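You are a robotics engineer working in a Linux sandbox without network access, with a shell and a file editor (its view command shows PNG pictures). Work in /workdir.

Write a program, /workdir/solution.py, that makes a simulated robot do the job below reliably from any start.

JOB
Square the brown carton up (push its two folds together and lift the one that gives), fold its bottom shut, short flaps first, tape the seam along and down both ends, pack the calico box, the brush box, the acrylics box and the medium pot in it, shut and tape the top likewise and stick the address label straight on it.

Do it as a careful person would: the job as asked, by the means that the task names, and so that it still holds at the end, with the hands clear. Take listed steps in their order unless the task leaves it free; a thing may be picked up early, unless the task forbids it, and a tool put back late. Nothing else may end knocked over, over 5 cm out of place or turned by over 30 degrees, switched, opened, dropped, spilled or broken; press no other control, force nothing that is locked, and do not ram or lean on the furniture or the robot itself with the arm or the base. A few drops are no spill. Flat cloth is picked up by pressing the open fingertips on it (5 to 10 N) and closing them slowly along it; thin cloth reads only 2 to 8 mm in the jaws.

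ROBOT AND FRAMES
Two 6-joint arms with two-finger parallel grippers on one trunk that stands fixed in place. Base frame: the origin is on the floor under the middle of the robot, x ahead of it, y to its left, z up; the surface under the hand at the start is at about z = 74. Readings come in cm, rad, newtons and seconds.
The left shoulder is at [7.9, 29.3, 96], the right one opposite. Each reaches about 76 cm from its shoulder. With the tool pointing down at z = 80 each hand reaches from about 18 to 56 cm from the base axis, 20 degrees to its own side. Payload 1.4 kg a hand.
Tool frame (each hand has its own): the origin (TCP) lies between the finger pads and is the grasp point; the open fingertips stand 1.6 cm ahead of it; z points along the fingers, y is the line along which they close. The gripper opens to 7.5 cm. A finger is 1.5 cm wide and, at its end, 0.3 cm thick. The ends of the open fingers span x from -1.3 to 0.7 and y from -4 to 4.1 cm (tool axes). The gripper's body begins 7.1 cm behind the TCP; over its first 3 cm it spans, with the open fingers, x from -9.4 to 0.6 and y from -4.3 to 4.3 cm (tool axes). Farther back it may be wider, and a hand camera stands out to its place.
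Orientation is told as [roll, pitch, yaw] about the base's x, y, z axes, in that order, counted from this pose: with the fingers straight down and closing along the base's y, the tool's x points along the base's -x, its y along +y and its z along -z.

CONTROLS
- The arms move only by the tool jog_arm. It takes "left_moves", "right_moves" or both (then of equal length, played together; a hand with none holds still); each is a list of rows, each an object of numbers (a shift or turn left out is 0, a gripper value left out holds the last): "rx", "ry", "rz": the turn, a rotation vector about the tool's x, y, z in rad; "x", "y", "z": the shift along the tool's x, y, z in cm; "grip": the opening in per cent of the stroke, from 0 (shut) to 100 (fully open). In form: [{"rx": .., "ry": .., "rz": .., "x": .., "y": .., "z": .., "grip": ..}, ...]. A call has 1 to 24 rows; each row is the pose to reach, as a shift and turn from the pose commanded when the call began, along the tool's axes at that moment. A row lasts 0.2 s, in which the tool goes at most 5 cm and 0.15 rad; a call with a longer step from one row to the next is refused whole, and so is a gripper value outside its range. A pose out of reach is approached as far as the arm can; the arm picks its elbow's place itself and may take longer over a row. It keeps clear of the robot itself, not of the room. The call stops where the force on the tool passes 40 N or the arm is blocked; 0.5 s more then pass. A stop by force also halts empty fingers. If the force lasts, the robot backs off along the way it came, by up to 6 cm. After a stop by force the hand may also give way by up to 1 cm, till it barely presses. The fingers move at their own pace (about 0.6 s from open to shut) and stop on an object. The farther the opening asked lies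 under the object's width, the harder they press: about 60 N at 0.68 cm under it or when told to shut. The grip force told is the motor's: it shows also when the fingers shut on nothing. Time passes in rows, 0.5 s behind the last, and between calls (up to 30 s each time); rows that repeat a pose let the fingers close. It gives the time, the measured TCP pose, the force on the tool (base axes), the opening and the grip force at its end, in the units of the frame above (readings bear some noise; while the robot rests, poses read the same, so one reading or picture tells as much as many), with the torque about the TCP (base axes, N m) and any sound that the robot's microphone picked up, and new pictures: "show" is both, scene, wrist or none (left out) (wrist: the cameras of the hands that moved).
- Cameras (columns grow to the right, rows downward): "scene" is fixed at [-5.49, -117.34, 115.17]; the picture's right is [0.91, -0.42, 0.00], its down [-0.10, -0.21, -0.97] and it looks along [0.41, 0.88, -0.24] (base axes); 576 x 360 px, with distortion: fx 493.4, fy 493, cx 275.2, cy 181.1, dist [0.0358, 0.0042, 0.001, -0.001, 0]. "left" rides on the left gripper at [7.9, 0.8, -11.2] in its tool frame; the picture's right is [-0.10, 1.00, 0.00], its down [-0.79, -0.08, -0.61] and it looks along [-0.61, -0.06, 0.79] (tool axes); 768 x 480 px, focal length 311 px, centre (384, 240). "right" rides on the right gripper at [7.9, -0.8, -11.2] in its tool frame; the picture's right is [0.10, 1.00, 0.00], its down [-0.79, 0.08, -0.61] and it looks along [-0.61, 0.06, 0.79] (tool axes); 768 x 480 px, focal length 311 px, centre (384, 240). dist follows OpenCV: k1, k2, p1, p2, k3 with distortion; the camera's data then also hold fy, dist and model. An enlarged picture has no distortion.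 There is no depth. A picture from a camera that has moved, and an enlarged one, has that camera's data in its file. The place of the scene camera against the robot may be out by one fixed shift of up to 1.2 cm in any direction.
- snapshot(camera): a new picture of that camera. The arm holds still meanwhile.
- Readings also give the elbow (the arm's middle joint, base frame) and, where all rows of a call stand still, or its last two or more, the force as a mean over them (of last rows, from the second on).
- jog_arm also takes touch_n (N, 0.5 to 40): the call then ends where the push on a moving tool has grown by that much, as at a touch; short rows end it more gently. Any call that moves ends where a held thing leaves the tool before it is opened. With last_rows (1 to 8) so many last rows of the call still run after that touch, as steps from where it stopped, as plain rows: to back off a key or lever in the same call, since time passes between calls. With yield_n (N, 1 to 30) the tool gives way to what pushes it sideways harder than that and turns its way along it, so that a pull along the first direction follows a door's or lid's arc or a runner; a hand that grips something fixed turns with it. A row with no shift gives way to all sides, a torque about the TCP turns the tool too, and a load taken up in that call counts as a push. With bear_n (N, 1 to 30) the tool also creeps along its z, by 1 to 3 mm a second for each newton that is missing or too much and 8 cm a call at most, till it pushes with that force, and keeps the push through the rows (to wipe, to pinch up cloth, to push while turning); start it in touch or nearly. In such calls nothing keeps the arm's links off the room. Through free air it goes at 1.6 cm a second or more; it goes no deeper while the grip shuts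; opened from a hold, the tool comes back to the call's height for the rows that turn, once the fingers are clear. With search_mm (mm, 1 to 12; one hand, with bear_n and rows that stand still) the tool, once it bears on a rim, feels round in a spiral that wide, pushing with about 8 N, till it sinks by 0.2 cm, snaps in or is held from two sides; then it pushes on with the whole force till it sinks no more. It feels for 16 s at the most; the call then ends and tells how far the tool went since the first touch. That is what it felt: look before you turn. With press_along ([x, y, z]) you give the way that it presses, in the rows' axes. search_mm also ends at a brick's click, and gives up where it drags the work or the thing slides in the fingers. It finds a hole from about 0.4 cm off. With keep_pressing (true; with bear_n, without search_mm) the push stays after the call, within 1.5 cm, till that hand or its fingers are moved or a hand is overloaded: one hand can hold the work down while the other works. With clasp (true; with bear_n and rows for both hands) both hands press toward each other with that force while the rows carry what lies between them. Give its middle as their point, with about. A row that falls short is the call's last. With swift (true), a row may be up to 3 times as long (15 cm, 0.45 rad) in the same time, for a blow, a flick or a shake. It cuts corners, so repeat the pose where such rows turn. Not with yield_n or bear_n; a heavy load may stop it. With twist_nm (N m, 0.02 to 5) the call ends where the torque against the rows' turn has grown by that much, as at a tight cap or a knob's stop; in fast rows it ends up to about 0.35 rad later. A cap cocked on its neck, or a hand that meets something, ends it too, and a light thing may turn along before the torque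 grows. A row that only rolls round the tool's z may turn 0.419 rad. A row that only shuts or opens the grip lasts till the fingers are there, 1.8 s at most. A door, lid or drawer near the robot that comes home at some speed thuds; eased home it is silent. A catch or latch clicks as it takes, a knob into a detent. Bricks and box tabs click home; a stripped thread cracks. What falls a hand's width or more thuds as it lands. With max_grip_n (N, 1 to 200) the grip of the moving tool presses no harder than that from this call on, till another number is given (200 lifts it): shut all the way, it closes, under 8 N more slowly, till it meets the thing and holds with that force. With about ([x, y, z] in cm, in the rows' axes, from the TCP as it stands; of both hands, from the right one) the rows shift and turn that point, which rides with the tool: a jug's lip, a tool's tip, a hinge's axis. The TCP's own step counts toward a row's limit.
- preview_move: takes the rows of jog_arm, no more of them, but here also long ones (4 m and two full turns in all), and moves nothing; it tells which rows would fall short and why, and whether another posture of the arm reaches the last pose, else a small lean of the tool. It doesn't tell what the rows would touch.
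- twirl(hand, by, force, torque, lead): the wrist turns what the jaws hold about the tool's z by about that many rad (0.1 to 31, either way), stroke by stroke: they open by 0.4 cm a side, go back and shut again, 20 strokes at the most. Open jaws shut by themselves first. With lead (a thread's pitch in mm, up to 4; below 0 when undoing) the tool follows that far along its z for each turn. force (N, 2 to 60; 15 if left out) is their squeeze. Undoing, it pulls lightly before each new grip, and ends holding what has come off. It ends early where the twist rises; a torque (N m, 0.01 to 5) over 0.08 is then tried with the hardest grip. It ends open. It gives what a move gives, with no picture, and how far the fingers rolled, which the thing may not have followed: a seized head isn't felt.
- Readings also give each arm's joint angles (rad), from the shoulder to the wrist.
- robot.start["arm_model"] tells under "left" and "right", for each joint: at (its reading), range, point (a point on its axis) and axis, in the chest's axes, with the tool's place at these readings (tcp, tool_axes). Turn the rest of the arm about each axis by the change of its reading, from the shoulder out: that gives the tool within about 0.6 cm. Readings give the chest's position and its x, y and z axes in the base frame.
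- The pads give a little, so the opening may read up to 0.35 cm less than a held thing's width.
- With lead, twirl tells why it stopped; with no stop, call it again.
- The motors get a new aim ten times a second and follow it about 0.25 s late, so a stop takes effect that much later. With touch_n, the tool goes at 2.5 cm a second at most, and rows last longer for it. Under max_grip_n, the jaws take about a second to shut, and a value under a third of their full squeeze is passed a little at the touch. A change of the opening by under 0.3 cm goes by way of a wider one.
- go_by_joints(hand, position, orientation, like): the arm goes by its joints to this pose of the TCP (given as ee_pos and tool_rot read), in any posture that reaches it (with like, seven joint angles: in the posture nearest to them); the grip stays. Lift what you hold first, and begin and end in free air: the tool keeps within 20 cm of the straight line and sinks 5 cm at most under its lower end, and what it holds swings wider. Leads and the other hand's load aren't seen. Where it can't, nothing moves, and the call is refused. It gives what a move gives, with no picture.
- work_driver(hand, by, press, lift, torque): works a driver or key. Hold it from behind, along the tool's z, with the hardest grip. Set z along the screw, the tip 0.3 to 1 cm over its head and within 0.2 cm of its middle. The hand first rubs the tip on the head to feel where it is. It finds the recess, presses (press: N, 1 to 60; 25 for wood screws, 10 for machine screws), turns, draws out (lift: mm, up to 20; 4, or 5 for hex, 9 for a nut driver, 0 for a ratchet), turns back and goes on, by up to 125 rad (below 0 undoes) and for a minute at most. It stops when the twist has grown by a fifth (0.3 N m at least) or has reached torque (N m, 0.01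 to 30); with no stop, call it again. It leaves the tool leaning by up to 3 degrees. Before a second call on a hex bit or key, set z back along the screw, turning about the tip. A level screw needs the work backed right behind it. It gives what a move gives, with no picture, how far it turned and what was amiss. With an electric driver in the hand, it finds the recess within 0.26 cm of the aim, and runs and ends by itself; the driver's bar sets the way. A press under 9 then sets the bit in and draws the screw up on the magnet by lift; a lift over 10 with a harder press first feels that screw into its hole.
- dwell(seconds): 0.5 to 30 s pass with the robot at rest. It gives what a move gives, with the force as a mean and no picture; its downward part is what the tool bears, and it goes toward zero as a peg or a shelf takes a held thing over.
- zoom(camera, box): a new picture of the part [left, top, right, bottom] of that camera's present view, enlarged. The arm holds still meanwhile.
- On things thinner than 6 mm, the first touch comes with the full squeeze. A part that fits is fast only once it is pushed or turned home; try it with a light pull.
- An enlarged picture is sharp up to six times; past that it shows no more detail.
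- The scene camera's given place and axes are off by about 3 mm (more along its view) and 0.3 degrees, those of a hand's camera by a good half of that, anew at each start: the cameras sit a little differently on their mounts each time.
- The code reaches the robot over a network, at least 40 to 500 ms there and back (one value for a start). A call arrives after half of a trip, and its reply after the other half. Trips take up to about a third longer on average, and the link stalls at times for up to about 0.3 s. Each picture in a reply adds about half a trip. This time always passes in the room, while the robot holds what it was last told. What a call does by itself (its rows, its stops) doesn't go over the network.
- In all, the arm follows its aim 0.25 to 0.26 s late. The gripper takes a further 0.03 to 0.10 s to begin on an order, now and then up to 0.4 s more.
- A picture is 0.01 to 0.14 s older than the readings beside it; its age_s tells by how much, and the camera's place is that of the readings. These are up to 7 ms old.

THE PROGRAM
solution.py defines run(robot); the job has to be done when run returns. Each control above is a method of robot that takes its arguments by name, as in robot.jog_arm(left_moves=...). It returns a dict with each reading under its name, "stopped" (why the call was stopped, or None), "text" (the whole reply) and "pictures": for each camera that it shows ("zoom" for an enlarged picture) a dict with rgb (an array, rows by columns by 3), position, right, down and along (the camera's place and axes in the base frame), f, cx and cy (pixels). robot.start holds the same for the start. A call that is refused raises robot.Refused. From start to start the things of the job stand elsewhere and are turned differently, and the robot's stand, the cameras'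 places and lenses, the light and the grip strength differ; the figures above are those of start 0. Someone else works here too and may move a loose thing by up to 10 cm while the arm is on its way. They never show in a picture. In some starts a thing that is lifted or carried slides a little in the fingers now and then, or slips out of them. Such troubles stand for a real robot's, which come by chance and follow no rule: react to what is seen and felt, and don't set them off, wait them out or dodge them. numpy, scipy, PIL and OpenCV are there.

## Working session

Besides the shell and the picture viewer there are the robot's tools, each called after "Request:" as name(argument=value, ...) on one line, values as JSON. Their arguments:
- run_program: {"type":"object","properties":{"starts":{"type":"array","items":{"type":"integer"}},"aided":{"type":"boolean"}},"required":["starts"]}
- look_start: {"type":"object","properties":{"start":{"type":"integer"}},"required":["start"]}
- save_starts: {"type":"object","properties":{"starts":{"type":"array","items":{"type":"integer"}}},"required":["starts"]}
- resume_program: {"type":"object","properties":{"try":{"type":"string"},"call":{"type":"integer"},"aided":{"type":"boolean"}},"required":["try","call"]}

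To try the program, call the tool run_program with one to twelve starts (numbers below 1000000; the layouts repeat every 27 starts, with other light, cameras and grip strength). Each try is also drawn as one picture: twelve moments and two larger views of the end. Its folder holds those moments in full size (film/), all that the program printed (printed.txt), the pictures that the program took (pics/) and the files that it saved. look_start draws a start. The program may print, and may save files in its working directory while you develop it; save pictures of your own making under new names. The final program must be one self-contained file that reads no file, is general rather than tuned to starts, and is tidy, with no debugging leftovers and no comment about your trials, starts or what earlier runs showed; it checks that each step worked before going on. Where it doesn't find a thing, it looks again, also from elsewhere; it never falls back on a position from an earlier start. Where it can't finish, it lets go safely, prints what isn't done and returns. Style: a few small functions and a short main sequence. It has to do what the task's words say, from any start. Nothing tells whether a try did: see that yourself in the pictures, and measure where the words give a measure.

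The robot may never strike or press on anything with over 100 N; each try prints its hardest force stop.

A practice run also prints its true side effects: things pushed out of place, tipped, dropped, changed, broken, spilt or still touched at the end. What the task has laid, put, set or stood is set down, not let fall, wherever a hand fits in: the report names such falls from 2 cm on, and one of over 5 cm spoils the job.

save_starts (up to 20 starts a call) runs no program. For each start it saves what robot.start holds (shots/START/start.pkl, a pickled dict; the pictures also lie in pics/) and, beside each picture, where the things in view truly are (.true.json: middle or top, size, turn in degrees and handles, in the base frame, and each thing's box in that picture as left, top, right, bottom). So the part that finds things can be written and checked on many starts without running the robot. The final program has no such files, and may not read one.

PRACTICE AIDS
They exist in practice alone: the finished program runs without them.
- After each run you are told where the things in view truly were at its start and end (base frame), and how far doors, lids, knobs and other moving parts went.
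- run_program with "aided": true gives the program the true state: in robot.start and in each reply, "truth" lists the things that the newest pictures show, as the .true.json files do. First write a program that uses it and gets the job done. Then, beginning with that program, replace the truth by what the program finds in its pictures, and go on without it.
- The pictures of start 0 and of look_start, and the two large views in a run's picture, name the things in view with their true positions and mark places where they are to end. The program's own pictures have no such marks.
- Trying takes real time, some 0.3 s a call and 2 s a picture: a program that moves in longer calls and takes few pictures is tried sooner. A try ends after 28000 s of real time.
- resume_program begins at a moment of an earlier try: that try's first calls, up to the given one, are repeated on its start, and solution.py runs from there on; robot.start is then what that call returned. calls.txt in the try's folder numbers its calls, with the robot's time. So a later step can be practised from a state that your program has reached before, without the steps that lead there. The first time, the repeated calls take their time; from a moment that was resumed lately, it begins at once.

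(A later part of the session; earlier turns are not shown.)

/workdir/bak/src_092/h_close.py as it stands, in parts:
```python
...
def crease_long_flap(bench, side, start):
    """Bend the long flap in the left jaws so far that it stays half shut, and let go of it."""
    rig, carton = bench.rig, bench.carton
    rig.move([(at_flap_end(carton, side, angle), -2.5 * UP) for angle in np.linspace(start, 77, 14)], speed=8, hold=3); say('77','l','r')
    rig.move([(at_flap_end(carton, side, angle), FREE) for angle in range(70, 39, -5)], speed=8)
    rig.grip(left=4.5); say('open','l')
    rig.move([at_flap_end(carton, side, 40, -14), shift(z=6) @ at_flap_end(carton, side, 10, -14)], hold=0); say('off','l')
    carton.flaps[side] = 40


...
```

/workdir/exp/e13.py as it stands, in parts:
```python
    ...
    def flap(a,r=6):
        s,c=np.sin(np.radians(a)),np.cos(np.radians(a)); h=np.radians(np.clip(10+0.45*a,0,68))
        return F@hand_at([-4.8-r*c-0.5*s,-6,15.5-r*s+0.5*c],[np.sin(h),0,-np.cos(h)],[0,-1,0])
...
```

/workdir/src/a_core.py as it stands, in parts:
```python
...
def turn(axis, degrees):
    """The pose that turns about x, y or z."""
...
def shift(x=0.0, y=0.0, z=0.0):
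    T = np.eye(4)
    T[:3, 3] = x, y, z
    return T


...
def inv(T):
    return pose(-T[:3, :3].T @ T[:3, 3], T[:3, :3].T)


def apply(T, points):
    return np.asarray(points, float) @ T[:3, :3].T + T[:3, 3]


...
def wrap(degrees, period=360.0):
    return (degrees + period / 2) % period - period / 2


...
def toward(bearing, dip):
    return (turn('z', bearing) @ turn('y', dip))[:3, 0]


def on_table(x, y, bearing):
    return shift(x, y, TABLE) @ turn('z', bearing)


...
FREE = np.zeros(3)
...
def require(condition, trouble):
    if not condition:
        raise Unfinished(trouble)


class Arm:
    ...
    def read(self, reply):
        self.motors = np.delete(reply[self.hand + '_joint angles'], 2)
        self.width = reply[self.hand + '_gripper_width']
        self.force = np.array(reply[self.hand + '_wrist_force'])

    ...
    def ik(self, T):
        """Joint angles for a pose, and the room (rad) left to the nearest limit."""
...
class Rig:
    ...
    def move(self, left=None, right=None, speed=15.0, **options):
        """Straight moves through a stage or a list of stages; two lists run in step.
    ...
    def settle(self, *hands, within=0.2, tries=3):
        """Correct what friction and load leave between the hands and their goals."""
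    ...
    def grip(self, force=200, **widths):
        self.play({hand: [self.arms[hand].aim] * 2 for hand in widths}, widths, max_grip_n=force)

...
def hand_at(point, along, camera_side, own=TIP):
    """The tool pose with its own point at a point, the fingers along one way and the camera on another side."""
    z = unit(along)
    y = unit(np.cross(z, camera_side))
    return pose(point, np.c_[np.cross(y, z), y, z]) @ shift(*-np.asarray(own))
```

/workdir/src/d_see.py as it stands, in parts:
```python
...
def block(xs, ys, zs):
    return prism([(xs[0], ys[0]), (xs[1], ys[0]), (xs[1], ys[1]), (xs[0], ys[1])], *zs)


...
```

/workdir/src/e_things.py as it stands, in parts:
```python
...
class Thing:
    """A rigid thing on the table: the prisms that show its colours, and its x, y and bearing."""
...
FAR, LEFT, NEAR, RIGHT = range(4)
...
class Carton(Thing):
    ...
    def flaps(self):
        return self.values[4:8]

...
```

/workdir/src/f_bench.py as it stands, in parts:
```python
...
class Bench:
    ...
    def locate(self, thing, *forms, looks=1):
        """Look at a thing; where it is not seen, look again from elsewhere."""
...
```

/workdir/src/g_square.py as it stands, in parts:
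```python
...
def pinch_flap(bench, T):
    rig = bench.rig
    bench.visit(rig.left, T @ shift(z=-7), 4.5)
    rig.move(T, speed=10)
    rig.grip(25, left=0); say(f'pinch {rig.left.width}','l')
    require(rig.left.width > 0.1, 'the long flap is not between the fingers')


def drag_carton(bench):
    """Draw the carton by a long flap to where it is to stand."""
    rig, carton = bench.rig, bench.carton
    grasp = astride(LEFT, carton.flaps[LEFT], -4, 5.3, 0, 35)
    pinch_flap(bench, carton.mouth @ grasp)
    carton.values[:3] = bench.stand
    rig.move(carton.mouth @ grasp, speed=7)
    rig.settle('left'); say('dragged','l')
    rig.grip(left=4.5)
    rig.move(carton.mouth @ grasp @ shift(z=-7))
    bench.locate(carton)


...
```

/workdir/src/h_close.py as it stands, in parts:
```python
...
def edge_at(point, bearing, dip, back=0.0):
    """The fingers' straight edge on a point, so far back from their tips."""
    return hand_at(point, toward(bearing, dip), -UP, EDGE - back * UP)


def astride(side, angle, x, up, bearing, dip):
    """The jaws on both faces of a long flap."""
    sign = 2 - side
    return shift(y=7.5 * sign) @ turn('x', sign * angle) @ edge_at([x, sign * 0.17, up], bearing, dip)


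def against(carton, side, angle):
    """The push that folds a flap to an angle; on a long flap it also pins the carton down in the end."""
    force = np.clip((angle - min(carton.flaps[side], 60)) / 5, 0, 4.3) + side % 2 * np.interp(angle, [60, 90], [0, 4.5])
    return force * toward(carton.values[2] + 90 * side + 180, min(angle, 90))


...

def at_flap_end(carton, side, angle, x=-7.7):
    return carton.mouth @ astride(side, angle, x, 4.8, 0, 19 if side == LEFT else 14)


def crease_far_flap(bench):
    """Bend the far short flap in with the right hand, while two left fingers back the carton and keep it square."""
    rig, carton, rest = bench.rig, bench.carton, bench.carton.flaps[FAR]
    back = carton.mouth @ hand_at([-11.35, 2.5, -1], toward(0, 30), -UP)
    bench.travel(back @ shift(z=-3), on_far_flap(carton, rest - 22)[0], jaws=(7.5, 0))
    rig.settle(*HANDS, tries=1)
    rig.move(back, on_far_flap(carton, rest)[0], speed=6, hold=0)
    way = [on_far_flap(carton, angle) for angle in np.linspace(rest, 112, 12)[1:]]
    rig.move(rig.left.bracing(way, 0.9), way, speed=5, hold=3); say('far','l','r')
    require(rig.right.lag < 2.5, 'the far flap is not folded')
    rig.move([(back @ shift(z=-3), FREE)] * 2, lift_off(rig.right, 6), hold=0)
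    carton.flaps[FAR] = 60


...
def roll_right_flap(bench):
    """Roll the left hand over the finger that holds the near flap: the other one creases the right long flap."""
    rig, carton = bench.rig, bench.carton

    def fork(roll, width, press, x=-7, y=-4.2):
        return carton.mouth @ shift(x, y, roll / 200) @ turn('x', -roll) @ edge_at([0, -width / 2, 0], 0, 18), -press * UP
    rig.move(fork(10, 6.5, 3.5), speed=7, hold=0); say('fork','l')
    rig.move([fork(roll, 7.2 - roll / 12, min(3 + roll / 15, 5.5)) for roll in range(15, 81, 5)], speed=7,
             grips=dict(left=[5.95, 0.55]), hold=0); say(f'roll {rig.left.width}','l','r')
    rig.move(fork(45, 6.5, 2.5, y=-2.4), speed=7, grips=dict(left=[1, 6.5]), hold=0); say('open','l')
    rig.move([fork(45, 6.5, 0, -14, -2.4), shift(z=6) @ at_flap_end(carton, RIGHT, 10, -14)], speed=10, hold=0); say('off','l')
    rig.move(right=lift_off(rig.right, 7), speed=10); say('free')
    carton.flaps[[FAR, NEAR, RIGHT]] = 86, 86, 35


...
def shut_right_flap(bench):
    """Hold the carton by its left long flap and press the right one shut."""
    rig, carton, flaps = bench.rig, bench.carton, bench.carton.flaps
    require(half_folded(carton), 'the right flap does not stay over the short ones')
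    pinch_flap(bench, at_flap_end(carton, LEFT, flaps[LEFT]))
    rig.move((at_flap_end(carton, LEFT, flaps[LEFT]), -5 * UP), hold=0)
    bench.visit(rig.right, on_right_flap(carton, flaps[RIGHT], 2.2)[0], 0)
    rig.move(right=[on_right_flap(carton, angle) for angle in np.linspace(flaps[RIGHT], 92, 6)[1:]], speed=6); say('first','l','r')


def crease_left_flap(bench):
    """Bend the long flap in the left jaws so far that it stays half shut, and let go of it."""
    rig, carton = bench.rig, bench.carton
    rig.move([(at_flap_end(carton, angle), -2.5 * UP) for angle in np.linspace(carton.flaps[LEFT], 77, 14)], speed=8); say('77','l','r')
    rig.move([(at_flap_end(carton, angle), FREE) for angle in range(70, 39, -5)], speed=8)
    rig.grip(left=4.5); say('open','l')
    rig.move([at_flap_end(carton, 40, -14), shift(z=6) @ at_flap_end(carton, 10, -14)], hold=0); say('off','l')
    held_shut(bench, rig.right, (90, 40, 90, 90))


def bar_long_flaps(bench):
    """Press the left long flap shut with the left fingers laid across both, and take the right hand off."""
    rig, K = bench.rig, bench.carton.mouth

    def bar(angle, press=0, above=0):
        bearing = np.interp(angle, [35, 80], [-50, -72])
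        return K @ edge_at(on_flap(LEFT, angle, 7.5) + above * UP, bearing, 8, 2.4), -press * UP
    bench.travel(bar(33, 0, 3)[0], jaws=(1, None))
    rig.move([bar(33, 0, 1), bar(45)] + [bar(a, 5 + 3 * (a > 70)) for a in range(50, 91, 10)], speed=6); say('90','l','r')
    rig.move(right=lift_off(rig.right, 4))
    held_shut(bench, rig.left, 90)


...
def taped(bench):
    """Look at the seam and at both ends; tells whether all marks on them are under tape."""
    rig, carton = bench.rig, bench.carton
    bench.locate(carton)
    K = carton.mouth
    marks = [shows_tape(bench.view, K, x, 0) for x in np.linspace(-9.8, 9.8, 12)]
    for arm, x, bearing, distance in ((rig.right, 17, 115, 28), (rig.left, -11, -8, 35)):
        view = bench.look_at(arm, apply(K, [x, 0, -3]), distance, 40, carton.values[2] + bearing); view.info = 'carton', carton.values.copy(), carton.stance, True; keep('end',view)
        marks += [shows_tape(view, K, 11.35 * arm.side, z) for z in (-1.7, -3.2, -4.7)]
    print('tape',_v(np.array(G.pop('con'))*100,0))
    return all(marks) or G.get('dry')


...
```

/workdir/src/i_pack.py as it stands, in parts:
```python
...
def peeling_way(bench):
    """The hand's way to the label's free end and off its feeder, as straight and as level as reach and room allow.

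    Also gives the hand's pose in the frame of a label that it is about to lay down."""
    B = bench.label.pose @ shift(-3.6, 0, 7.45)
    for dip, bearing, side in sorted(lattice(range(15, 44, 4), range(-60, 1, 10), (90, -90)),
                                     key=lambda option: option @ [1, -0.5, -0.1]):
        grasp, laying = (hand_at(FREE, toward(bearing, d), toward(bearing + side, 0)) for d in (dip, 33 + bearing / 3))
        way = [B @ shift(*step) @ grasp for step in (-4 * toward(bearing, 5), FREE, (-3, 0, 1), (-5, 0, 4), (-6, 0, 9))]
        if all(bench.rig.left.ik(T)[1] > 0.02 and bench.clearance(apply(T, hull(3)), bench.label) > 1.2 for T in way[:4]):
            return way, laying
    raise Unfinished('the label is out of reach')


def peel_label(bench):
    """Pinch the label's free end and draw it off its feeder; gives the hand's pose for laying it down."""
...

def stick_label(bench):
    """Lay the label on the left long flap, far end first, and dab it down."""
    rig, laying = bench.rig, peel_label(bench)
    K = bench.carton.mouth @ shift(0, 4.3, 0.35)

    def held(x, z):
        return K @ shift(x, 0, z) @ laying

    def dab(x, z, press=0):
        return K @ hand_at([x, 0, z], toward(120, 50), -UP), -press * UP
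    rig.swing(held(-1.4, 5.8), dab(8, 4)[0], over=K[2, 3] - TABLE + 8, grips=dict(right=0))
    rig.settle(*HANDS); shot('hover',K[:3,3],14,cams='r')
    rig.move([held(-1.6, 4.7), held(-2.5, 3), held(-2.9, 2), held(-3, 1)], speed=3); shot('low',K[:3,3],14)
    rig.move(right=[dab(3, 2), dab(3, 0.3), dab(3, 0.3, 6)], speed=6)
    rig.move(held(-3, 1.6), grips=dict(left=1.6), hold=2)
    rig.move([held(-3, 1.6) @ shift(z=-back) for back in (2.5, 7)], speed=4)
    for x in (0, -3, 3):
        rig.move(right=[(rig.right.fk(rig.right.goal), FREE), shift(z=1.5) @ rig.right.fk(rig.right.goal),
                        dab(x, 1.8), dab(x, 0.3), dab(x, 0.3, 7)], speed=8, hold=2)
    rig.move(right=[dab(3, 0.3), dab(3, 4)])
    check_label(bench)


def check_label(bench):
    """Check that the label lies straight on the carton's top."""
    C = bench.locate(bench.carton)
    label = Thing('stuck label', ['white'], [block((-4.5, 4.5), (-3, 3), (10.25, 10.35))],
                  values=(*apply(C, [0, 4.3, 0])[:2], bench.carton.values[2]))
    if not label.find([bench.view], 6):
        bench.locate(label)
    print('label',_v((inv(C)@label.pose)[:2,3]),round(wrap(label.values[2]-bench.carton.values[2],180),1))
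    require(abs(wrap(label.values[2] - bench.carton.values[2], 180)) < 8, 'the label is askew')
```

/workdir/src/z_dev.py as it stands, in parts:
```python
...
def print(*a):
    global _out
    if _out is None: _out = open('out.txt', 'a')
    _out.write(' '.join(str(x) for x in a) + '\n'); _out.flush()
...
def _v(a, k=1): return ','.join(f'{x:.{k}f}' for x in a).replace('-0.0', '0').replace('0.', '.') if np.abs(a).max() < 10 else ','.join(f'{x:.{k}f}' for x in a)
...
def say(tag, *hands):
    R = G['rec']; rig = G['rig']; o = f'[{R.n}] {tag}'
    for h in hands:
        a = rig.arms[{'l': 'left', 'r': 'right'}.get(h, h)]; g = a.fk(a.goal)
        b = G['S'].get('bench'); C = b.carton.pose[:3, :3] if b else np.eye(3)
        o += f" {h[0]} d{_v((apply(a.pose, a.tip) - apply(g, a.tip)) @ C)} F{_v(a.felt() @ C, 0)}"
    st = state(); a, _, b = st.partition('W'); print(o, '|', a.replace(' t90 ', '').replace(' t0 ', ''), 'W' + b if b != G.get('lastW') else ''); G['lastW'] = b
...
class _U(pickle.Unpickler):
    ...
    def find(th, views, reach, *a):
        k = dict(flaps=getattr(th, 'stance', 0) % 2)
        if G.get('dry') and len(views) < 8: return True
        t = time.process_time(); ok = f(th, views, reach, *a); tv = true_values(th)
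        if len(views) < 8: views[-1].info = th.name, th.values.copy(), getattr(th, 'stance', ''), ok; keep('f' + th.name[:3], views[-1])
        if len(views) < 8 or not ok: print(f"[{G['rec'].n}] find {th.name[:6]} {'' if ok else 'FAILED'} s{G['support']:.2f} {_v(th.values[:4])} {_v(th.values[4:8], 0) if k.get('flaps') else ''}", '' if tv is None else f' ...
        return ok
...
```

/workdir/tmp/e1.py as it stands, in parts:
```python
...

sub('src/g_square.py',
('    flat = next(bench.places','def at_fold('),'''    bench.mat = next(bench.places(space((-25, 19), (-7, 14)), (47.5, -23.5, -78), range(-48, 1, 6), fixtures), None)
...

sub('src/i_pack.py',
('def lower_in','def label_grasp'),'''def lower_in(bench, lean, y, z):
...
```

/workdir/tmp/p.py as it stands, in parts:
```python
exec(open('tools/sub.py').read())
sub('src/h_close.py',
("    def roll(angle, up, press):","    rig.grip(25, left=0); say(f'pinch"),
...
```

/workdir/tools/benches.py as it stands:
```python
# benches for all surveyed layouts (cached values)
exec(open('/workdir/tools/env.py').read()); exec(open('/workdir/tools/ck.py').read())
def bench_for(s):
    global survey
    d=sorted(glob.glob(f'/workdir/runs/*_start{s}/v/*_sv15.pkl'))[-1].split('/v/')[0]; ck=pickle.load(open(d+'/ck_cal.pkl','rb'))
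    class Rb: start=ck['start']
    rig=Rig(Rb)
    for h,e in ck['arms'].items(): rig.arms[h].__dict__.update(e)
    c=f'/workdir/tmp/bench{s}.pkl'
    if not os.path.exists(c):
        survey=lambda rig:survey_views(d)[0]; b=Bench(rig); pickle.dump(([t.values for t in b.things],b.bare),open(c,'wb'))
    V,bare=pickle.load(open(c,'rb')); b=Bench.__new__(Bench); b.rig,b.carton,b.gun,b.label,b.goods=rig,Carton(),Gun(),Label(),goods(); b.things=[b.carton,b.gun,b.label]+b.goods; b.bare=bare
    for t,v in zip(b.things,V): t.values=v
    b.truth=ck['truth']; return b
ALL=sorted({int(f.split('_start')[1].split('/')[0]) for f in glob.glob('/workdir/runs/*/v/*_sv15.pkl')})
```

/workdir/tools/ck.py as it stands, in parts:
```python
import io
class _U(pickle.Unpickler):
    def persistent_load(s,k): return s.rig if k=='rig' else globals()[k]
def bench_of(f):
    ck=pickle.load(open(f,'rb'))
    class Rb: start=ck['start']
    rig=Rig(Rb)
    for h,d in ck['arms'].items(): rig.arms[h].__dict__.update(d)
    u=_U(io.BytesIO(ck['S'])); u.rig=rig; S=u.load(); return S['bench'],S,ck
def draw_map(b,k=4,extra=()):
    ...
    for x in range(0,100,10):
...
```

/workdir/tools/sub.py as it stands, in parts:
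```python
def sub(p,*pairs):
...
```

```bash
cd /workdir && python3 - <<'EOF'
exec(open('tools/sub.py').read())
sub('src/h_close.py',('def astride(','def against('),'''def astride(carton, angle, x=-7.7, up=4.8, dip=19):
    """The jaws on both faces of the left long flap."""
    return carton.mouth @ shift(y=7.5) @ turn('x', angle) @ edge_at([x, 0.17, up], 0, dip)


''',('def at_flap_end(','def crease_far_flap'),'')
s=open('src/h_close.py').read()
s=s.replace('shift(z=6) @ at_flap_end(carton, RIGHT, 10, -14)','shift(z=9) @ fork(10, 6.5, 0, -14)[0]').replace('at_flap_end(carton, LEFT, ','astride(carton, ').replace('at_flap_end(','astride(').replace("77, 14)], speed=8); say","77, 14)], speed=8, hold=3); say")
open('src/h_close.py','w').write(s)
sub('src/g_square.py',('    grasp = astride(LEFT','    bench.locate(carton)\n\n\ndef stand_carton'),'''    grasp = inv(carton.pose) @ astride(carton, carton.flaps[LEFT], -4, 5.3, 35)
    pinch_flap(bench, carton.pose @ grasp)
    carton.values[:3] = bench.stand
    rig.move(carton.pose @ grasp, speed=7)
    rig.settle('left'); say('dragged','l')
    rig.grip(left=4.5)
    rig.move(carton.pose @ grasp @ shift(z=-7))
''')
EOF
sed -n 10,26p src/h_close.py; sed -n 168,182p src/g_square.py; cat tmp/q.py; cat tools/sub.py
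```

```text
def edge_at(point, bearing, dip, back=0.0):
    """The fingers' straight edge on a point, so far back from their tips."""
    return hand_at(point, toward(bearing, dip), -UP, EDGE - back * UP)


def astride(carton, angle, x=-7.7, up=4.8, dip=19):
    """The jaws on both faces of the left long flap."""
    return carton.mouth @ shift(y=7.5) @ turn('x', angle) @ edge_at([x, 0.17, up], 0, dip)


def against(carton, side, angle):
    """The push that folds a flap to an angle; on a long flap it also pins the carton down in the end."""
    force = np.clip((angle - min(carton.flaps[side], 60)) / 5, 0, 4.3) + side % 2 * np.interp(angle, [60, 90], [0, 4.5])
    return force * toward(carton.values[2] + 90 * side + 180, min(angle, 90))


def drag_carton(bench):
    """Draw the carton by a long flap to where it is to stand."""
    rig, carton = bench.rig, bench.carton
    grasp = inv(carton.pose) @ astride(carton, carton.flaps[LEFT], -4, 5.3, 35)
    pinch_flap(bench, carton.pose @ grasp)
    carton.values[:3] = bench.stand
    rig.move(carton.pose @ grasp, speed=7)
    rig.settle('left'); say('dragged','l')
    rig.grip(left=4.5)
    rig.move(carton.pose @ grasp @ shift(z=-7))
    bench.locate(carton)


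def stand_carton(bench, stance):
    """Bring the carton into a stance on the place where it is to stand."""
exec(open('tools/benches.py').read())
for f in('body','clash'): exec(open(f'/workdir/tools/{f}.py').read())
np.set_printoptions(precision=1)
b=bench_for(4); b.things=b.things[:3]; a=b.rig.left
for s in range(27):
  t=truth0(s)['address label']; b.label.values=np.r_[t['centre'][:2],t['yaw']+90]; o=[]
  F={'f':(Cvx(block((-1.3,9.7),(-5.6,5.6),(0,7.4))),b.label.pose)}
  for v in ((45.7,-15,-42),(45,-13,-44),(47,-14,-36)):
    b.carton.values=np.r_[v,90,90,90,90,90,3]
    try: w,g=peeling_way(b)
    except Unfinished: o.append('NONE'); continue
    be=wrap(heading(w[1][:3,2])-b.label.values[2]); B=arm_bodies(a,a.ik(w[1])[0],3); d=nearest({k:B[k] for k in('finA','finB','body','cam')},F)[0]
    K=b.carton.mouth@shift(0,4.3,.35); T=K@shift(-2.9,0,1)@g; E={'c':(Cvx(block((-11.35,11.35),(-7.85,7.85),(0,10.3))),b.carton.pose),**F}
    n=nearest(arm_bodies(a,a.ik(T)[0],0),E,('tipA','tipB'))
    o.append(f'b{be:.0f} d{np.degrees(np.arcsin(-w[1][2,2])):.0f} s{wrap(heading(g[:3,0])-be):.0f} f{d:.1f} lay {a.ik(T)[1]:.2f} {n[0]:.1f}{n[1]}')
  if 'b0 d1' not in o[0] or 'b0 d1' not in o[1] or s<2: print(s,' | '.join(o))
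def sub(p,*pairs):
    p='/workdir/'+p; s=open(p).read()
    for a,b in zip(pairs[::2],pairs[1::2]):
        if isinstance(a,tuple): i=s.index(a[0]); j=s.index(a[1],i) if a[1] else len(s); s=s[:i]+b+s[j:]; continue
        assert s.count(a)==1,(p,a,s.count(a)); s=s.replace(a,b)
    open(p,'w').write(s)
```

```bash
cd /workdir && cat > tmp/r.py <<'EOF'
exec(open('tools/benches.py').read())
b=bench_for(4); a=b.rig.left
for v in ((45.7,-15,-42),(45,-13,-47),(47,-14,-36)):
  K=on_table(*v)@shift(0,4.3,10.3)
  for be in (0,-30,-40,-50,-60):
    print(v,be,[f"{a.ik(K@shift(-3,0,1)@hand_at(FREE,toward(be,d),toward(be+90,0)))[1]:.2f}" for d in (5,13,20,26,33,40)], np.round(a.ik(K@shift(-3,0,1)@hand_at(FREE,toward(be,20),toward(be+90,0)))[0],2))
EOF
python3 tmp/r.py
```

```text
(45.7, -15, -42) 0 ['0.14', '0.40', '0.52', '0.53', '0.55', '0.56'] [ 0.91  0.73  2.08 -0.89  1.73 -1.51]
(45.7, -15, -42) -30 ['0.16', '0.31', '0.24', '0.18', '0.13', '0.09'] [ 0.68  0.72  2.09 -0.82  1.03 -1.79]
(45.7, -15, -42) -40 ['0.24', '0.21', '0.10', '0.03', '-0.05', '-0.10'] [ 0.61  0.74  2.01 -0.68  0.81 -1.92]
(45.7, -15, -42) -50 ['0.30', '0.07', '-0.08', '-0.18', '-0.26', '-0.32'] [ 0.55  0.77  1.88 -0.44  0.62 -2.11]
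(45.7, -15, -42) -60 ['0.16', '-0.19', '-0.37', '-0.47', '-0.54', '-0.57'] [ 0.51  0.84  1.67 -0.05  0.46 -2.4 ]
(45, -13, -47) 0 ['0.07', '0.33', '0.46', '0.47', '0.47', '0.47'] [ 0.84  0.69  2.18 -0.95  1.59 -1.56]
(45, -13, -47) -30 ['0.16', '0.25', '0.16', '0.09', '0.02', '-0.03'] [ 0.61  0.69  2.12 -0.78  0.89 -1.87]
(45, -13, -47) -40 ['0.27', '0.13', '-0.01', '-0.10', '-0.18', '-0.24'] [ 0.54  0.72  2.01 -0.58  0.68 -2.04]
(45, -13, -47) -50 ['0.22', '-0.08', '-0.26', '-0.36', '-0.44', '-0.48'] [ 0.5   0.77  1.84 -0.25  0.51 -2.29]
(45, -13, -47) -60 ['-0.09', '-0.52', '-0.66', '-0.72', '-0.75', '-0.76'] [ 0.46  0.87  1.55  0.3   0.38 -2.69]
(47, -14, -36) 0 ['0.16', '0.42', '0.56', '0.58', '0.61', '0.63'] [ 0.92  0.74  2.06 -0.86  1.84 -1.47]
(47, -14, -36) -30 ['0.13', '0.34', '0.29', '0.25', '0.20', '0.17'] [ 0.69  0.71  2.12 -0.87  1.14 -1.74]
(47, -14, -36) -40 ['0.19', '0.26', '0.17', '0.10', '0.04', '-0.01'] [ 0.62  0.72  2.06 -0.76  0.91 -1.86]
(47, -14, -36) -50 ['0.30', '0.15', '0.01', '-0.08', '-0.16', '-0.21'] [ 0.55  0.75  1.96 -0.58  0.7  -2.01]
(47, -14, -36) -60 ['0.24', '-0.05', '-0.22', '-0.32', '-0.40', '-0.45'] [ 0.51  0.79  1.79 -0.26  0.53 -2.25]
```

```bash
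cd /workdir && python3 - <<'EOF'
exec(open('tools/sub.py').read())
sub('src/i_pack.py','(dip, 33 + bearing / 3))','(dip, max(33 + bearing / 1.8, 4)))','shift(0, 4.3, 0.35)','shift(-2, 4, 0.35)','[0, 4.3, 0]','[-1.5, 4, 0]')
EOF
sed -i 's/shift(0,4.3,.35)/shift(-2,4,.35)/' tmp/q.py; python3 tmp/q.py; ls runs/093_start31 runs/093_start31/film; grep "^label" runs/09[23]_start*/out.txt
```

```text
0 b0 d15 s90 f5.2 lay 0.56 2.3finB | b0 d15 s90 f5.2 lay 0.52 2.3finB | b0 d15 s90 f5.2 lay 0.62 2.3finB
1 b0 d15 s90 f5.2 lay 0.56 2.3finB | b0 d15 s90 f5.2 lay 0.52 2.3finB | b0 d15 s90 f5.2 lay 0.62 2.3finB
3 b0 d15 s90 f5.2 lay 0.56 2.3finB | b-10 d15 s90 f5.0 lay 0.39 1.9finB | b-10 d15 s90 f5.0 lay 0.48 1.9finB
4 b-40 d31 s-90 f3.5 lay 0.63 0.5finA | b-50 d31 s-90 f2.6 lay 0.34 0.1finA | b-40 d35 s-90 f3.6 lay 0.57 0.5finA
5 b-10 d15 s90 f5.0 lay 0.43 1.9finB | b-20 d19 s90 f4.1 lay 0.30 1.6finB | b-10 d15 s90 f5.0 lay 0.48 1.9finB
6 b0 d27 s90 f5.7 lay 0.56 2.3finB | b-40 d15 s90 f4.7 lay 0.22 0.5finB | b-30 d15 s90 f5.1 lay 0.32 1.2finB
7 b-30 d15 s90 f5.1 lay 0.27 1.2finB | b-40 d15 s90 f4.7 lay 0.22 0.5finB | b-30 d15 s90 f5.1 lay 0.32 1.2finB
8 b0 d15 s90 f5.2 lay 0.56 2.3finB | b-10 d15 s90 f5.0 lay 0.39 1.9finB | b0 d15 s90 f5.2 lay 0.62 2.3finB
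10 b-60 d15 s90 f3.5 lay 0.22 -0.2finB | b-60 d23 s90 f3.5 lay 0.12 -0.2finB | b-60 d15 s90 f3.5 lay 0.28 -0.2finB
11 b-40 d15 s90 f4.7 lay 0.25 0.5finB | b-50 d15 s90 f4.1 lay 0.25 -0.2finB | b-40 d15 s90 f4.7 lay 0.30 0.5finB
13 b-50 d15 s90 f4.1 lay 0.29 -0.2finB | b-50 d15 s90 f4.1 lay 0.25 -0.2finB | b-50 d15 s90 f4.1 lay 0.24 -0.2finB
17 b-40 d15 s90 f4.7 lay 0.25 0.5finB | b-50 d15 s90 f4.1 lay 0.25 -0.2finB | b-40 d19 s90 f4.7 lay 0.30 0.5finB
20 b-50 d15 s90 f4.1 lay 0.29 -0.2finB | b-60 d15 s90 f3.5 lay 0.12 -0.2finB | b-50 d15 s90 f4.1 lay 0.24 -0.2finB
21 b-40 d15 s90 f4.7 lay 0.25 0.5finB | b-50 d15 s90 f4.1 lay 0.25 -0.2finB | b-40 d15 s90 f4.7 lay 0.30 0.5finB
22 b0 d15 s90 f5.2 lay 0.56 2.3finB | b-10 d15 s90 f5.0 lay 0.39 1.9finB | b0 d15 s90 f5.2 lay 0.62 2.3finB
26 b-40 d15 s90 f4.7 lay 0.25 0.5finB | b-50 d15 s90 f4.1 lay 0.25 -0.2finB | b-50 d15 s90 f4.1 lay 0.24 -0.2finB
runs/093_start31:
calls.txt
ck_back.pkl
ck_bottom.pkl
ck_cal.pkl
ck_end.pkl
ck_fold1.pkl
ck_fold3.pkl
ck_label.pkl
ck_over.pkl
ck_pack.pkl
ck_room.pkl
ck_square.pkl
ck_stand1.pkl
ck_stand3.pkl
ck_top.pkl
film
film.png
log.pkl
out.txt
pics
printed.txt
solution.py
v

runs/093_start31/film:
00_0s.png
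01_55s.png
02_98s.png
03_137s.png
04_204s.png
05_292s.png
06_413s.png
07_576s.png
08_803s.png
09_939s.png
10_1101s.png
11_1285s.png
runs/092_start1/out.txt:label -.1,4.4 -1.3
runs/093_start31/out.txt:label 1.0,20.2 81.3
runs/093_start31/out.txt:label .8,4.8 5.2
```

View /workdir/runs/093_start31/film.png

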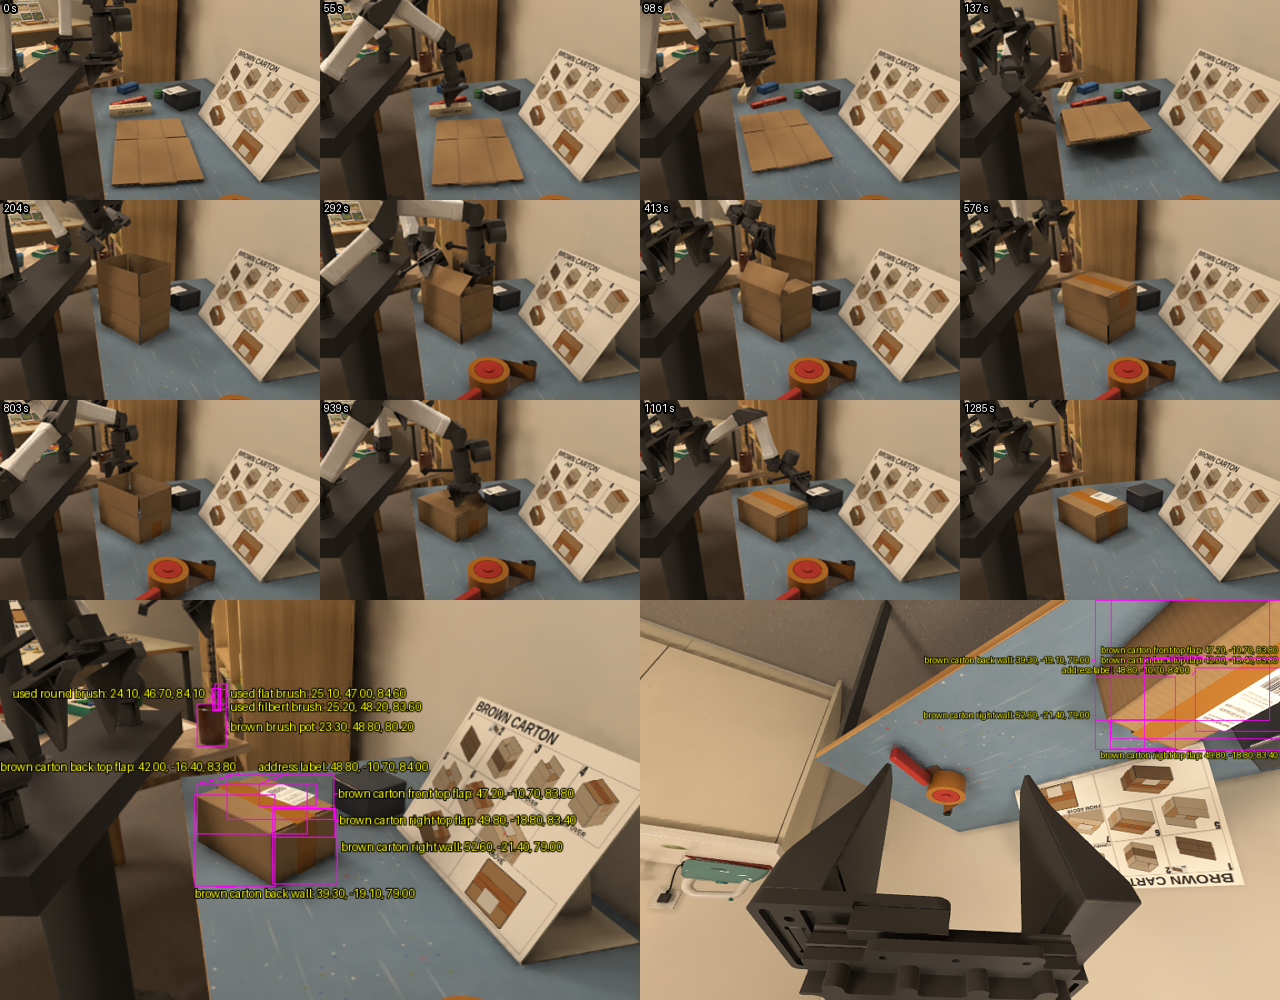

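```bash
cd /workdir && python3 - <<'EOF'
exec(open('tools/sub.py').read())
sub('src/i_pack.py','def stick_label(bench):','def lay_label(bench, laying):','''    rig, laying = bench.rig, peel_label(bench)
    K = bench''','''    rig, K = bench.rig, bench''',('    check_label(bench)\n',''),'''

def label_skew(bench):
    """By how many degrees the label lies askew on the carton's top; None if it is not there."""
    C, bearing = bench.locate(bench.carton), bench.carton.values[2]
    label = Thing('stuck label', ['white'], [block((-4.5, 4.5), (-3, 3), (10.25, 10.35))],
                  values=(*apply(C, [-1.5, 4, 0])[:2], bearing))
    found = label.find([bench.view], 5) and np.all(np.abs(inv(C) @ label.pose)[:2, 3] < (8, 6))
    print('label',found,_v((inv(C)@label.pose)[:2,3]),round(wrap(label.values[2]-bench.carton.values[2],180),1))
    return abs(wrap(label.values[2] - bearing, 180)) if found else None


def stick_label(bench):
    if (skew := label_skew(bench)) is None:
        lay_label(bench, peel_label(bench))
        skew = label_skew(bench)
    require(skew is not None, 'the label is not on the carton')
    require(skew < 8, 'the label is askew')
''')
EOF
cat src/f_bench.py
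```

```text
# ---------------------------------------------------------------- the bench: looking, finding room and carrying

class Bench:
    """The things on the table, and where there is room between them."""
    CORNER = np.array([0, -90, TABLE])

    def __init__(self, rig):
        views = survey(rig)
        self.rig, self.carton, self.gun, self.label, self.goods = rig, Carton(), Gun(), Label(), goods()
        self.things = [self.carton, self.gun, self.label] + self.goods
        for thing in [thing for thing in self.things if not thing.find(views, 50)]:
            self.locate(thing)
        self.gun_place = self.gun.values.copy()
        votes, seen = chart(views, ['table'], shift(*self.CORNER), (100, 150), 1)
        self.bare = np.uint8(votes > 0.3 * seen + 0.2)
        for thing in self.things:
            paint(self.bare, (apply(thing.pose, thing.foot()) - self.CORNER)[:, :2], 1)
        self.bare = cv2.erode(cv2.dilate(cv2.medianBlur(self.bare, 3), np.ones((13, 13))), np.ones((15, 15)))

    def travel(self, left=None, right=None, jaws=(None, None)):
        """Take the hands over all things to poses or postures, and set their jaws on the way."""
        top = max(solid[:, 2].max() for thing in self.things for solid in thing.bulk())
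        grips = {hand: np.repeat([arm.width, width], 2)
                 for (hand, arm), width in zip(self.rig.arms.items(), jaws) if width is not None}
        self.rig.swing(left, right, over=top + 2.5, grips=grips, hold=3)

    def visit(self, arm, end, width=7.5):
        """Take one hand somewhere, and the other out of its way."""
        ends = {other.hand: PARK[other.hand] for other in self.rig.free_arms()}
        self.travel(**{**ends, arm.hand: end}, jaws=[width if hand == arm.hand else None for hand in HANDS])

    def look_at(self, arm, *vantage):
        self.visit(arm, arm.vantage(*vantage))
        self.view = self.rig.look(arm.hand)
        return self.view

    def locate(self, thing, *forms, looks=1):
        """Look at a thing; where it is not seen, look again from elsewhere."""
        target = thing.pose[:3, 3] + UP * thing.bulk()[0][:, 2].max() * 0.7
        arms, views = sorted(self.rig.free_arms(), key=lambda arm: np.linalg.norm(arm.base - target)), []
        for k, (arm, reach) in enumerate(((arms[0], 12), (arms[-1], 20), (arms[0], 50))):
            back = k + 2 * (self.rig.right not in arms)
            views.append(self.look_at(arm, target, (36, 42, 46, 48, 46)[back], (60, 50, 40, 45, 30)[back]))
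            if len(views) >= looks and thing.find(views, reach, *forms):
                return thing.pose
        raise Unfinished(f'the {thing.name} is not to be found')

    def clearance(self, points, ignored):
        return min(thing.distance(points) for thing in self.others(ignored))

    def others(self, thing):
        return [other for other in self.things if other is not thing]

    def places(self, thing, wish, turns, others, margin=1.5, reach=30):
        """Places on the bare table that keep clear of others, the nearest to the wished one first."""
        steps = np.arange(-reach, reach + 1, 1.5)
        changes, foot = lattice(steps, steps, turns), thing.foot()
        for values in wish + changes[np.argsort(np.linalg.norm(changes * [1, 1, 0.15], axis=1))]:
            points = apply(on_table(*values), foot)
            columns, rows = np.clip((points - self.CORNER)[:, :2].round(), 0, [99, 149]).astype(int).T
            if self.bare[rows, columns].all() and all(other.distance(points) > margin for other in others):
                yield values

    def holds(self, thing, T, arms, styles):
        """The arms and styles of grasp that can take a thing at a pose, best first, each with its cost."""
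        options = []
        for arm, (style, cost) in itertools.product(arms, styles.items()):
            tool = T @ thing.grasp(*style)
            if reaches(arm, tool):
                hand = np.r_[arm.outline(tool, thing.size[1] + 1.6), apply(tool, hull(7.5) - 9 * UP)]
                room = min(self.clearance(hand, thing), self.carton.distance(hand) - 0.8)
                options.append((cost + 8 * max(1 - room, 0) + 0.2 * abs(arm.ik(tool)[0][5]), arm, style))
        return sorted(options, key=lambda option: option[0])

    def plan(self, thing, places):
        """An arm and a grasp that take a thing to one of the first places, or None."""
        options = self.holds(thing, thing.pose, self.rig.free_arms(), thing.styles())
        options = [(arm, thing.grasp(*style)) for cost, arm, style in options if cost < options[0][0] + 4][:60]
        for place in itertools.islice(places, 400):
            for arm, grasp in options:
                T = on_table(*place) @ grasp
                if reaches(arm, T) and self.clearance(arm.outline(T, thing.size[1] + 2), thing) > 1.2:
                    return arm, grasp, place
        return None


def reaches(arm, T):
    farther = shift(*toward(heading(T[:3, 3] - arm.base), 0) + 4 * UP)
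    return arm.ik(T)[1] > 0.05 and arm.ik(farther @ T)[1] > -0.03


def take(bench, thing, arm, grasp):
    """Grip a thing after a last look at it."""
    rig, hand, expected = bench.rig, arm.hand, thing.pose
    grasp = shift(z=max(0.5 - apply(grasp, hull(thing.size[1] + 1.6))[:, 2].min(), 0)) @ grasp
    bench.visit(arm, expected @ grasp @ shift(z=-9))
    require(thing.find([rig.look(hand)], 4) and np.all(np.less(gap(expected, thing.pose), (2, 12))),
            f'the {thing.name} is no longer where it was')
    rig.move(**{hand: thing.pose @ grasp @ shift(z=-4)}, grips={hand: thing.size[1] + 1.6}, hold=2)
    rig.settle(hand, tries=2)
    rig.move(**{hand: thing.pose @ grasp}, speed=5)
    rig.grip(thing.grip_force, **{hand: 0})
    arm.hold(thing, shift(z=arm.pose[2, 3] - TABLE - grasp[2, 3]) @ grasp)
    arm.check_load()


def lift_off(arm, height):
    """The way that eases a hand's push and raises it."""
    return [(shift(z=z) @ arm.fk(arm.goal), FREE) for z in (0, height)]


def let_go(rig, arm, slack):
    width = arm.load.size[1] + slack
    arm.hold(None)
    rig.move(**{arm.hand: (arm.fk(arm.goal), FREE)}, grips={arm.hand: [0, 0, width, width]}, hold=4)
    rig.move(**{arm.hand: lift_off(arm, 5)}, hold=0)


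def put_down(bench, arm, place):
    """Carry the held thing to a place on the table, as low as the other things allow."""
    rig, thing, T = bench.rig, arm.load, on_table(*place) @ arm.grasp
    for lift in (3, 5.5, 10, 20):
        if all(bench.clearance(apply(arm.fk(q), arm.extent()), thing) > 1.6 for q in arm.route(T, lift)[4:-4]):
            break
    rig.swing(**{arm.hand: shift(z=3) @ T}, over=lift)
    rig.move(**{arm.hand: [shift(z=0.8) @ T, shift(z=0.2) @ T, (T, -(0.5 + 0.7 * thing.weight) * UP)]}, speed=8)
    require(place is thing.values or arm.pose[2, 3] < T[2, 3] + 0.9, f'the {thing.name} does not come down')
    let_go(rig, arm, 2)
    thing.values = np.array(place)


def carry(bench, thing, places):
    """Carry a thing to the first of some places that a hand can serve; tells whether there was one."""
    if plan := bench.plan(thing, places):
        arm, grasp, place = plan
        take(bench, thing, arm, grasp)
        put_down(bench, arm, place)
        bench.locate(thing)
    return bool(plan)


def set_aside(bench, thing, kept):
    """Move a thing out of some spaces, toward the left arm."""
    bench.locate(thing)
    wish = np.r_[thing.values[:2] + 8 * unit(bench.rig.left.base[:2] - thing.values[:2]), thing.values[2]]
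    require(carry(bench, thing, bench.places(thing, wish, range(-90, 91, 15), kept + bench.others(thing), 2)),
            f'the {thing.name} cannot be moved out of the way')


def free_hands(bench):
    """Draw the empty hands back, put down what is held where it came from, and park the arms."""
    rig = bench.rig
    for arm in rig.arms.values():
        arm.relax()
    with contextlib.suppress(Unfinished):
        rig.move(**{arm.hand: [arm.pose] * 4 + [shift(z=1) @ arm.pose @ shift(z=-3)] for arm in rig.free_arms()},
                 grips={arm.hand: arm.width + 1.2 for arm in rig.free_arms()}, speed=6)
    for arm in rig.arms.values():
        arm.relax()
    for arm in rig.arms.values():
        with contextlib.suppress(Unfinished):
            if arm.load:
                put_down(bench, arm, arm.load.values)
    with contextlib.suppress(Unfinished):
        bench.travel(**PARK)
```

```bash
cd /workdir && cat src/z_dev.py | head -150; cat go dryall
```

```text
# ================================================================ DEV HARNESS
import pickle, os, traceback, time
np.set_printoptions(precision=1, suppress=True, linewidth=220)
_out = None
def print(*a):
    global _out
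    if _out is None: _out = open('out.txt', 'a')
    _out.write(' '.join(str(x) for x in a) + '\n'); _out.flush()
class Rec:
    def __init__(s, robot, n=0):
        s.__dict__.update(r=robot, n=n, start=robot.start, Refused=robot.Refused, truth={}, t=robot.start.get('time', 0), log=[], fresh=set())
        s.note(robot.start)
    def note(s, r):
        s.fresh = set()
        for t in r.get('truth', []):
            k = t['name'].replace('brown carton ', ''); s.truth[k] = t; s.fresh.add(k)
        s.t = r.get('time', s.t)
    def __getattr__(s, k):
        if k.startswith('__'): raise AttributeError(k)
        def call(**kw):
            s.n += 1
            r = getattr(s.r, k)(**kw); s.note(r)
            s.log.append((s.n, k, {a: b for a, b in r.items() if a not in ('pictures', 'text')}))
            extra = [l for l in r.get('text', '').split('\n') if not l.startswith(('time', 'left_', 'right_', 'chest', 'left joints', 'right joints', 'stops so')) and 'it has an f' not in l and l]
            extra = [re.sub('; the commanded.*|, approached as far as the arm can| .the readings are.*|the arm w(as|ould) ', '', l) for l in extra if not l.startswith('stopped in') or 'left the tool' not in l]
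            if extra and k != 'snapshot': print(f'   [{s.n}] !!', ' / '.join(extra)[:200])
            return r
        return call
G = {}
def _v(a, k=1): return ','.join(f'{x:.{k}f}' for x in a).replace('-0.0', '0').replace('0.', '.') if np.abs(a).max() < 10 else ','.join(f'{x:.{k}f}' for x in a)
def state():
    R = G['rec']; T = R.truth; b = G['S'].get('bench'); o = ''
    f = lambda k: f"{T[k]['now']:.0f}" if k in R.fresh else '?'
    if not T or not b: return o
    tv = true_values(b.carton)
    if tv is not None: o += f"C{_v(apply(inv(b.carton.pose), [*tv[:2], 0])[:2])} y{wrap(tv[2] - b.carton.values[2]):.0f} "
    if 'brown carton' in R.fresh: o += f"t{T['brown carton']['tilt']} "
    o += 'W' + f('left wall' if 'left wall' in R.fresh else 'right wall')
    e = {1: 'bottom', 3: 'top'}.get(b.carton.stance)
    if e: o += ' F ' + ' '.join(f(f'{k} {e} flap') for k in (('right', 'back', 'left', 'front') if e != 'top' else ('right', 'front', 'left', 'back')))
    return o
def say(tag, *hands):
    R = G['rec']; rig = G['rig']; o = f'[{R.n}] {tag}'
    for h in hands:
        a = rig.arms[{'l': 'left', 'r': 'right'}.get(h, h)]; g = a.fk(a.goal)
        b = G['S'].get('bench'); C = b.carton.pose[:3, :3] if b else np.eye(3)
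        o += f" {h[0]} d{_v((apply(a.pose, a.tip) - apply(g, a.tip)) @ C)} F{_v(a.felt() @ C, 0)}"
    st = state(); a, _, b = st.partition('W'); print(o, '|', a.replace(' t90 ', '').replace(' t0 ', ''), 'W' + b if b != G.get('lastW') else ''); G['lastW'] = b
def shot(tag, at=None, r=22, cams=()):
    R = G['rec']
    if at is not None:
        v = G['scene']; u = v.project(at); s = r * v.K[0, 0] / np.linalg.norm(np.array(at) - v.T[:3, 3]); s = min(s, 287)
        x, y = np.clip(u[0], s, 576 - s), np.clip(u[1], s / 1.6, 360 - s / 1.6)
        p = R.zoom(camera='scene', box=[float(b) for b in (x - s, y - s / 1.6, x + s, y + s / 1.6)])['pictures']['zoom']
        keep(tag + '_s', View(p))
    for c in cams: keep(tag + '_' + c[0], G['rig'].look({'l': 'left', 'r': 'right', 's': 'scene'}.get(c, c)))
def keep(tag, view):
    R = G['rec']; os.makedirs('v', exist_ok=True)
    cv2.imwrite(f'v/{R.n:03d}_{tag}.jpg', view.rgb[:, :, ::-1], [1, 95])
    d = dict(view.__dict__); d['arm'] = None; d['hand'] = view.arm.hand if view.arm else None; d['truth'] = {k: R.truth[k] for k in R.fresh}
    d['poses'] = {h: a.pose for h, a in G['rig'].arms.items()}; d['joints'] = {h: a.joints for h, a in G['rig'].arms.items()}; d['widths'] = {h: a.width for h, a in G['rig'].arms.items()}
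    d['rgb'] = cv2.imencode('.png', view.rgb)[1]; d['free'] = cv2.imencode('.png', view.free)[1]
    d = {k: v for k, v in d.items() if not k.startswith('_')}
    pickle.dump(d, open(f'v/{R.n:03d}_{tag}.pkl', 'wb'))
class _P(pickle.Pickler):
    def persistent_id(s, o):
        if o is G['rig']: return 'rig'
        if isinstance(o, type) and globals().get(o.__name__) is o and o.__module__ == Thing.__module__: return o.__name__
class _U(pickle.Unpickler):
    def persistent_load(s, k): return G.get('rig') if k == 'rig' else globals()[k]
def checkpoint(name):
    import io
    R = G['rec']; rig = G['rig']; b = io.BytesIO(); _P(b).dump(G['S'])
    if any(a.load for a in rig.arms.values()) or os.path.exists(f'ck_{name}.pkl'): return
    pickle.dump(dict(n=R.n, arms={h: a.__dict__ for h, a in rig.arms.items()}, S=b.getvalue(), truth=R.truth, start=G['start'], name=name), open(f'ck_{name}.pkl', 'wb'))
    print(f'== checkpoint {name} at call {R.n}, {R.t:.0f} s, real {time.time()-G["t0"]:.0f}')
def true_values(th):
    R = G['rec']; T = R.truth; k = {'stuck label': 'address label', 'tape gun': 'red tape gun', 'carton': 'brown carton'}.get(th.name, th.name)
    if th.name != 'carton':
        if k not in R.fresh: return None
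        return np.r_[T[k]['centre'][:2], th.values[2] + wrap(T[k]['yaw'] + 90 * ('label' in k) - th.values[2], th.symmetry)]
    for a, b in (('left wall', 'right wall'),):
        if a in R.fresh and b in R.fresh:
            p, q = np.array(T[a]['centre']), np.array(T[b]['centre'])
            return np.r_[(p + q)[:2] / 2, heading(q - p), T[a]['now']]
def _hook(cls):
    f = cls.find
    def find(th, views, reach, *a):
        k = dict(flaps=getattr(th, 'stance', 0) % 2)
        if G.get('dry') and len(views) < 8: return True
        t = time.process_time(); ok = f(th, views, reach, *a); tv = true_values(th)
        if len(views) < 8: views[-1].info = th.name, th.values.copy(), getattr(th, 'stance', ''), ok; keep('f' + th.name[:3], views[-1])
        if len(views) < 8 or not ok: print(f"[{G['rec'].n}] find {th.name[:6]} {'' if ok else 'FAILED'} s{G['support']:.2f} {_v(th.values[:4])} {_v(th.values[4:8], 0) if k.get('flaps') else ''}", '' if tv is None else f'err {_v(th.values[:len(tv)] - tv)}', state().split('W')[-1] if k.get('flaps') else '')
        return ok
    cls.find = find
_hook(Thing); _hook(Carton)
def _accept(th, fits, f=Thing.accept): G['support'] = max(s for v, s in fits); return f(th, fits)
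Thing.accept = _accept
def _survey(rig, f=survey):
    V = f(rig)
    for i, v in enumerate(V): keep(f'sv{i:02d}', v)
    return V
survey = _survey
def _check(arm, f=Arm.check_load):
    if not G.get('dry'): f(arm)
Arm.check_load = _check
class Abort(Exception): pass
def note_mishap():
    import sys
    e = sys.exc_info()[1]; print(f"   at [{G['rec'].n}]", '>'.join(f.name for f in traceback.extract_tb(e.__traceback__)[1:] if f.name not in ('<lambda>', 'require', 'run_joints', 'play')))
    shot('mishap', [45, -15, 80], 40); G['mis'] = G.get('mis', 0) + 1
    if G['mis'] > G.get('patience', 2) or G.get('dry'): raise Abort()
def run(robot):
    import io, glob
    G['t0'] = time.time(); cv2.setNumThreads(1); ck = None
    if RESUME:
        cks = [pickle.load(open(f, 'rb')) for f in glob.glob(RESUME)]
        ck = min(cks, key=lambda c: sum(np.abs(c['arms'][h]['motors'] - np.delete(robot.start[h + '_joint angles'], 2)).sum() for h in HANDS) + abs(c['start']['pictures']['scene']['f'] - robot.start.get('pictures', {}).get('scene', c['start']['pictures']['scene'])['f']))
    G['rec'] = R = Rec(robot, ck['n'] if ck else 0)
    G['start'] = R.start = ck['start'] if ck else robot.start
    G['rig'] = rig = Rig(R); G['scene'] = View(R.start['pictures']['scene']); G['S'] = {}
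    if ck:
        for h, d in ck['arms'].items(): rig.arms[h].__dict__.update(d)
        R.truth = {**ck['truth'], **R.truth}; G['S'] = _U(io.BytesIO(ck['S'])).load(); G['from'] = ck['name']
    try:
        experiment(rig, G['S'])
    except Exception as e:
        print('EXC', repr(e), ' > '.join(f'{f.name}:{f.lineno}' for f in traceback.extract_tb(e.__traceback__)[1:]))
    print(f'end {R.n} calls {R.t:.0f} s real {time.time()-G["t0"]:.0f} cpu {time.process_time():.0f}')
    pickle.dump(R.log, open('log.pkl', 'wb'))
#!/bin/bash
# usage: ./go upto [checkpoint [nodry]]
cd /workdir; echo "def experiment(rig,S): steps(rig,S,'$1')" > exp/go.py; shift; ./mk exp/go.py "$@"
#!/bin/bash
# ./dryall starts... : dry runs, two at a time, worst value per kind of message
cd /workdir; mkdir -p tmp/d; rm -f tmp/d/*
printf '%s\n' "$@" | xargs -P2 -I{} sh -c 'python3 tools/dry.py {} > tmp/d/{}.txt 2>&1'
python3 - <<'P'
import glob,re,collections
D=collections.defaultdict(dict)
for f in sorted(glob.glob('/workdir/tmp/d/*.txt'),key=lambda f:int(f.split('/')[-1][:-4])):
    s=f.split('/')[-1][:-4]
    for l in open(f):
        l=l.strip()
        if l.startswith(('##','style','end ')): continue
        m=re.match(r'lean (\w+):\d+ (\w+) ([\d.]+)cm (\d+)deg',l)
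        if m: k=f'lean {m[1]} {m[2]}'; D[k][s]=min(D[k].get(s,(0,'')),(-int(m[4]),'' if m[3]=='0.0' else m[3]+'cm')); continue
        m=re.match(r'([\w>]+) \d+ (.*)',l)
        if not m or l.startswith('at'): print(s,l); continue
        for p in m[2].split('; '):
            w=p.split()
            if w[0]=='limit': k,v=f'{m[1]} limit {w[1]} {w[2]}',(-float(w[3]),'')
            else: k,v=f"{m[1].replace('>travel>swing','>T').replace('persevere>','')} {w[0]}",(float(w[1]),w[2])
            D[k][s]=min(D[k].get(s,(9,'')),v)
for k,d in D.items():
    o=sorted(d.items(),key=lambda t:t[1]); print(k,f'n={len(d)}:',', '.join(f'{s}: {v[0]} {v[1]}' for s,v in o[:3]))
P
```

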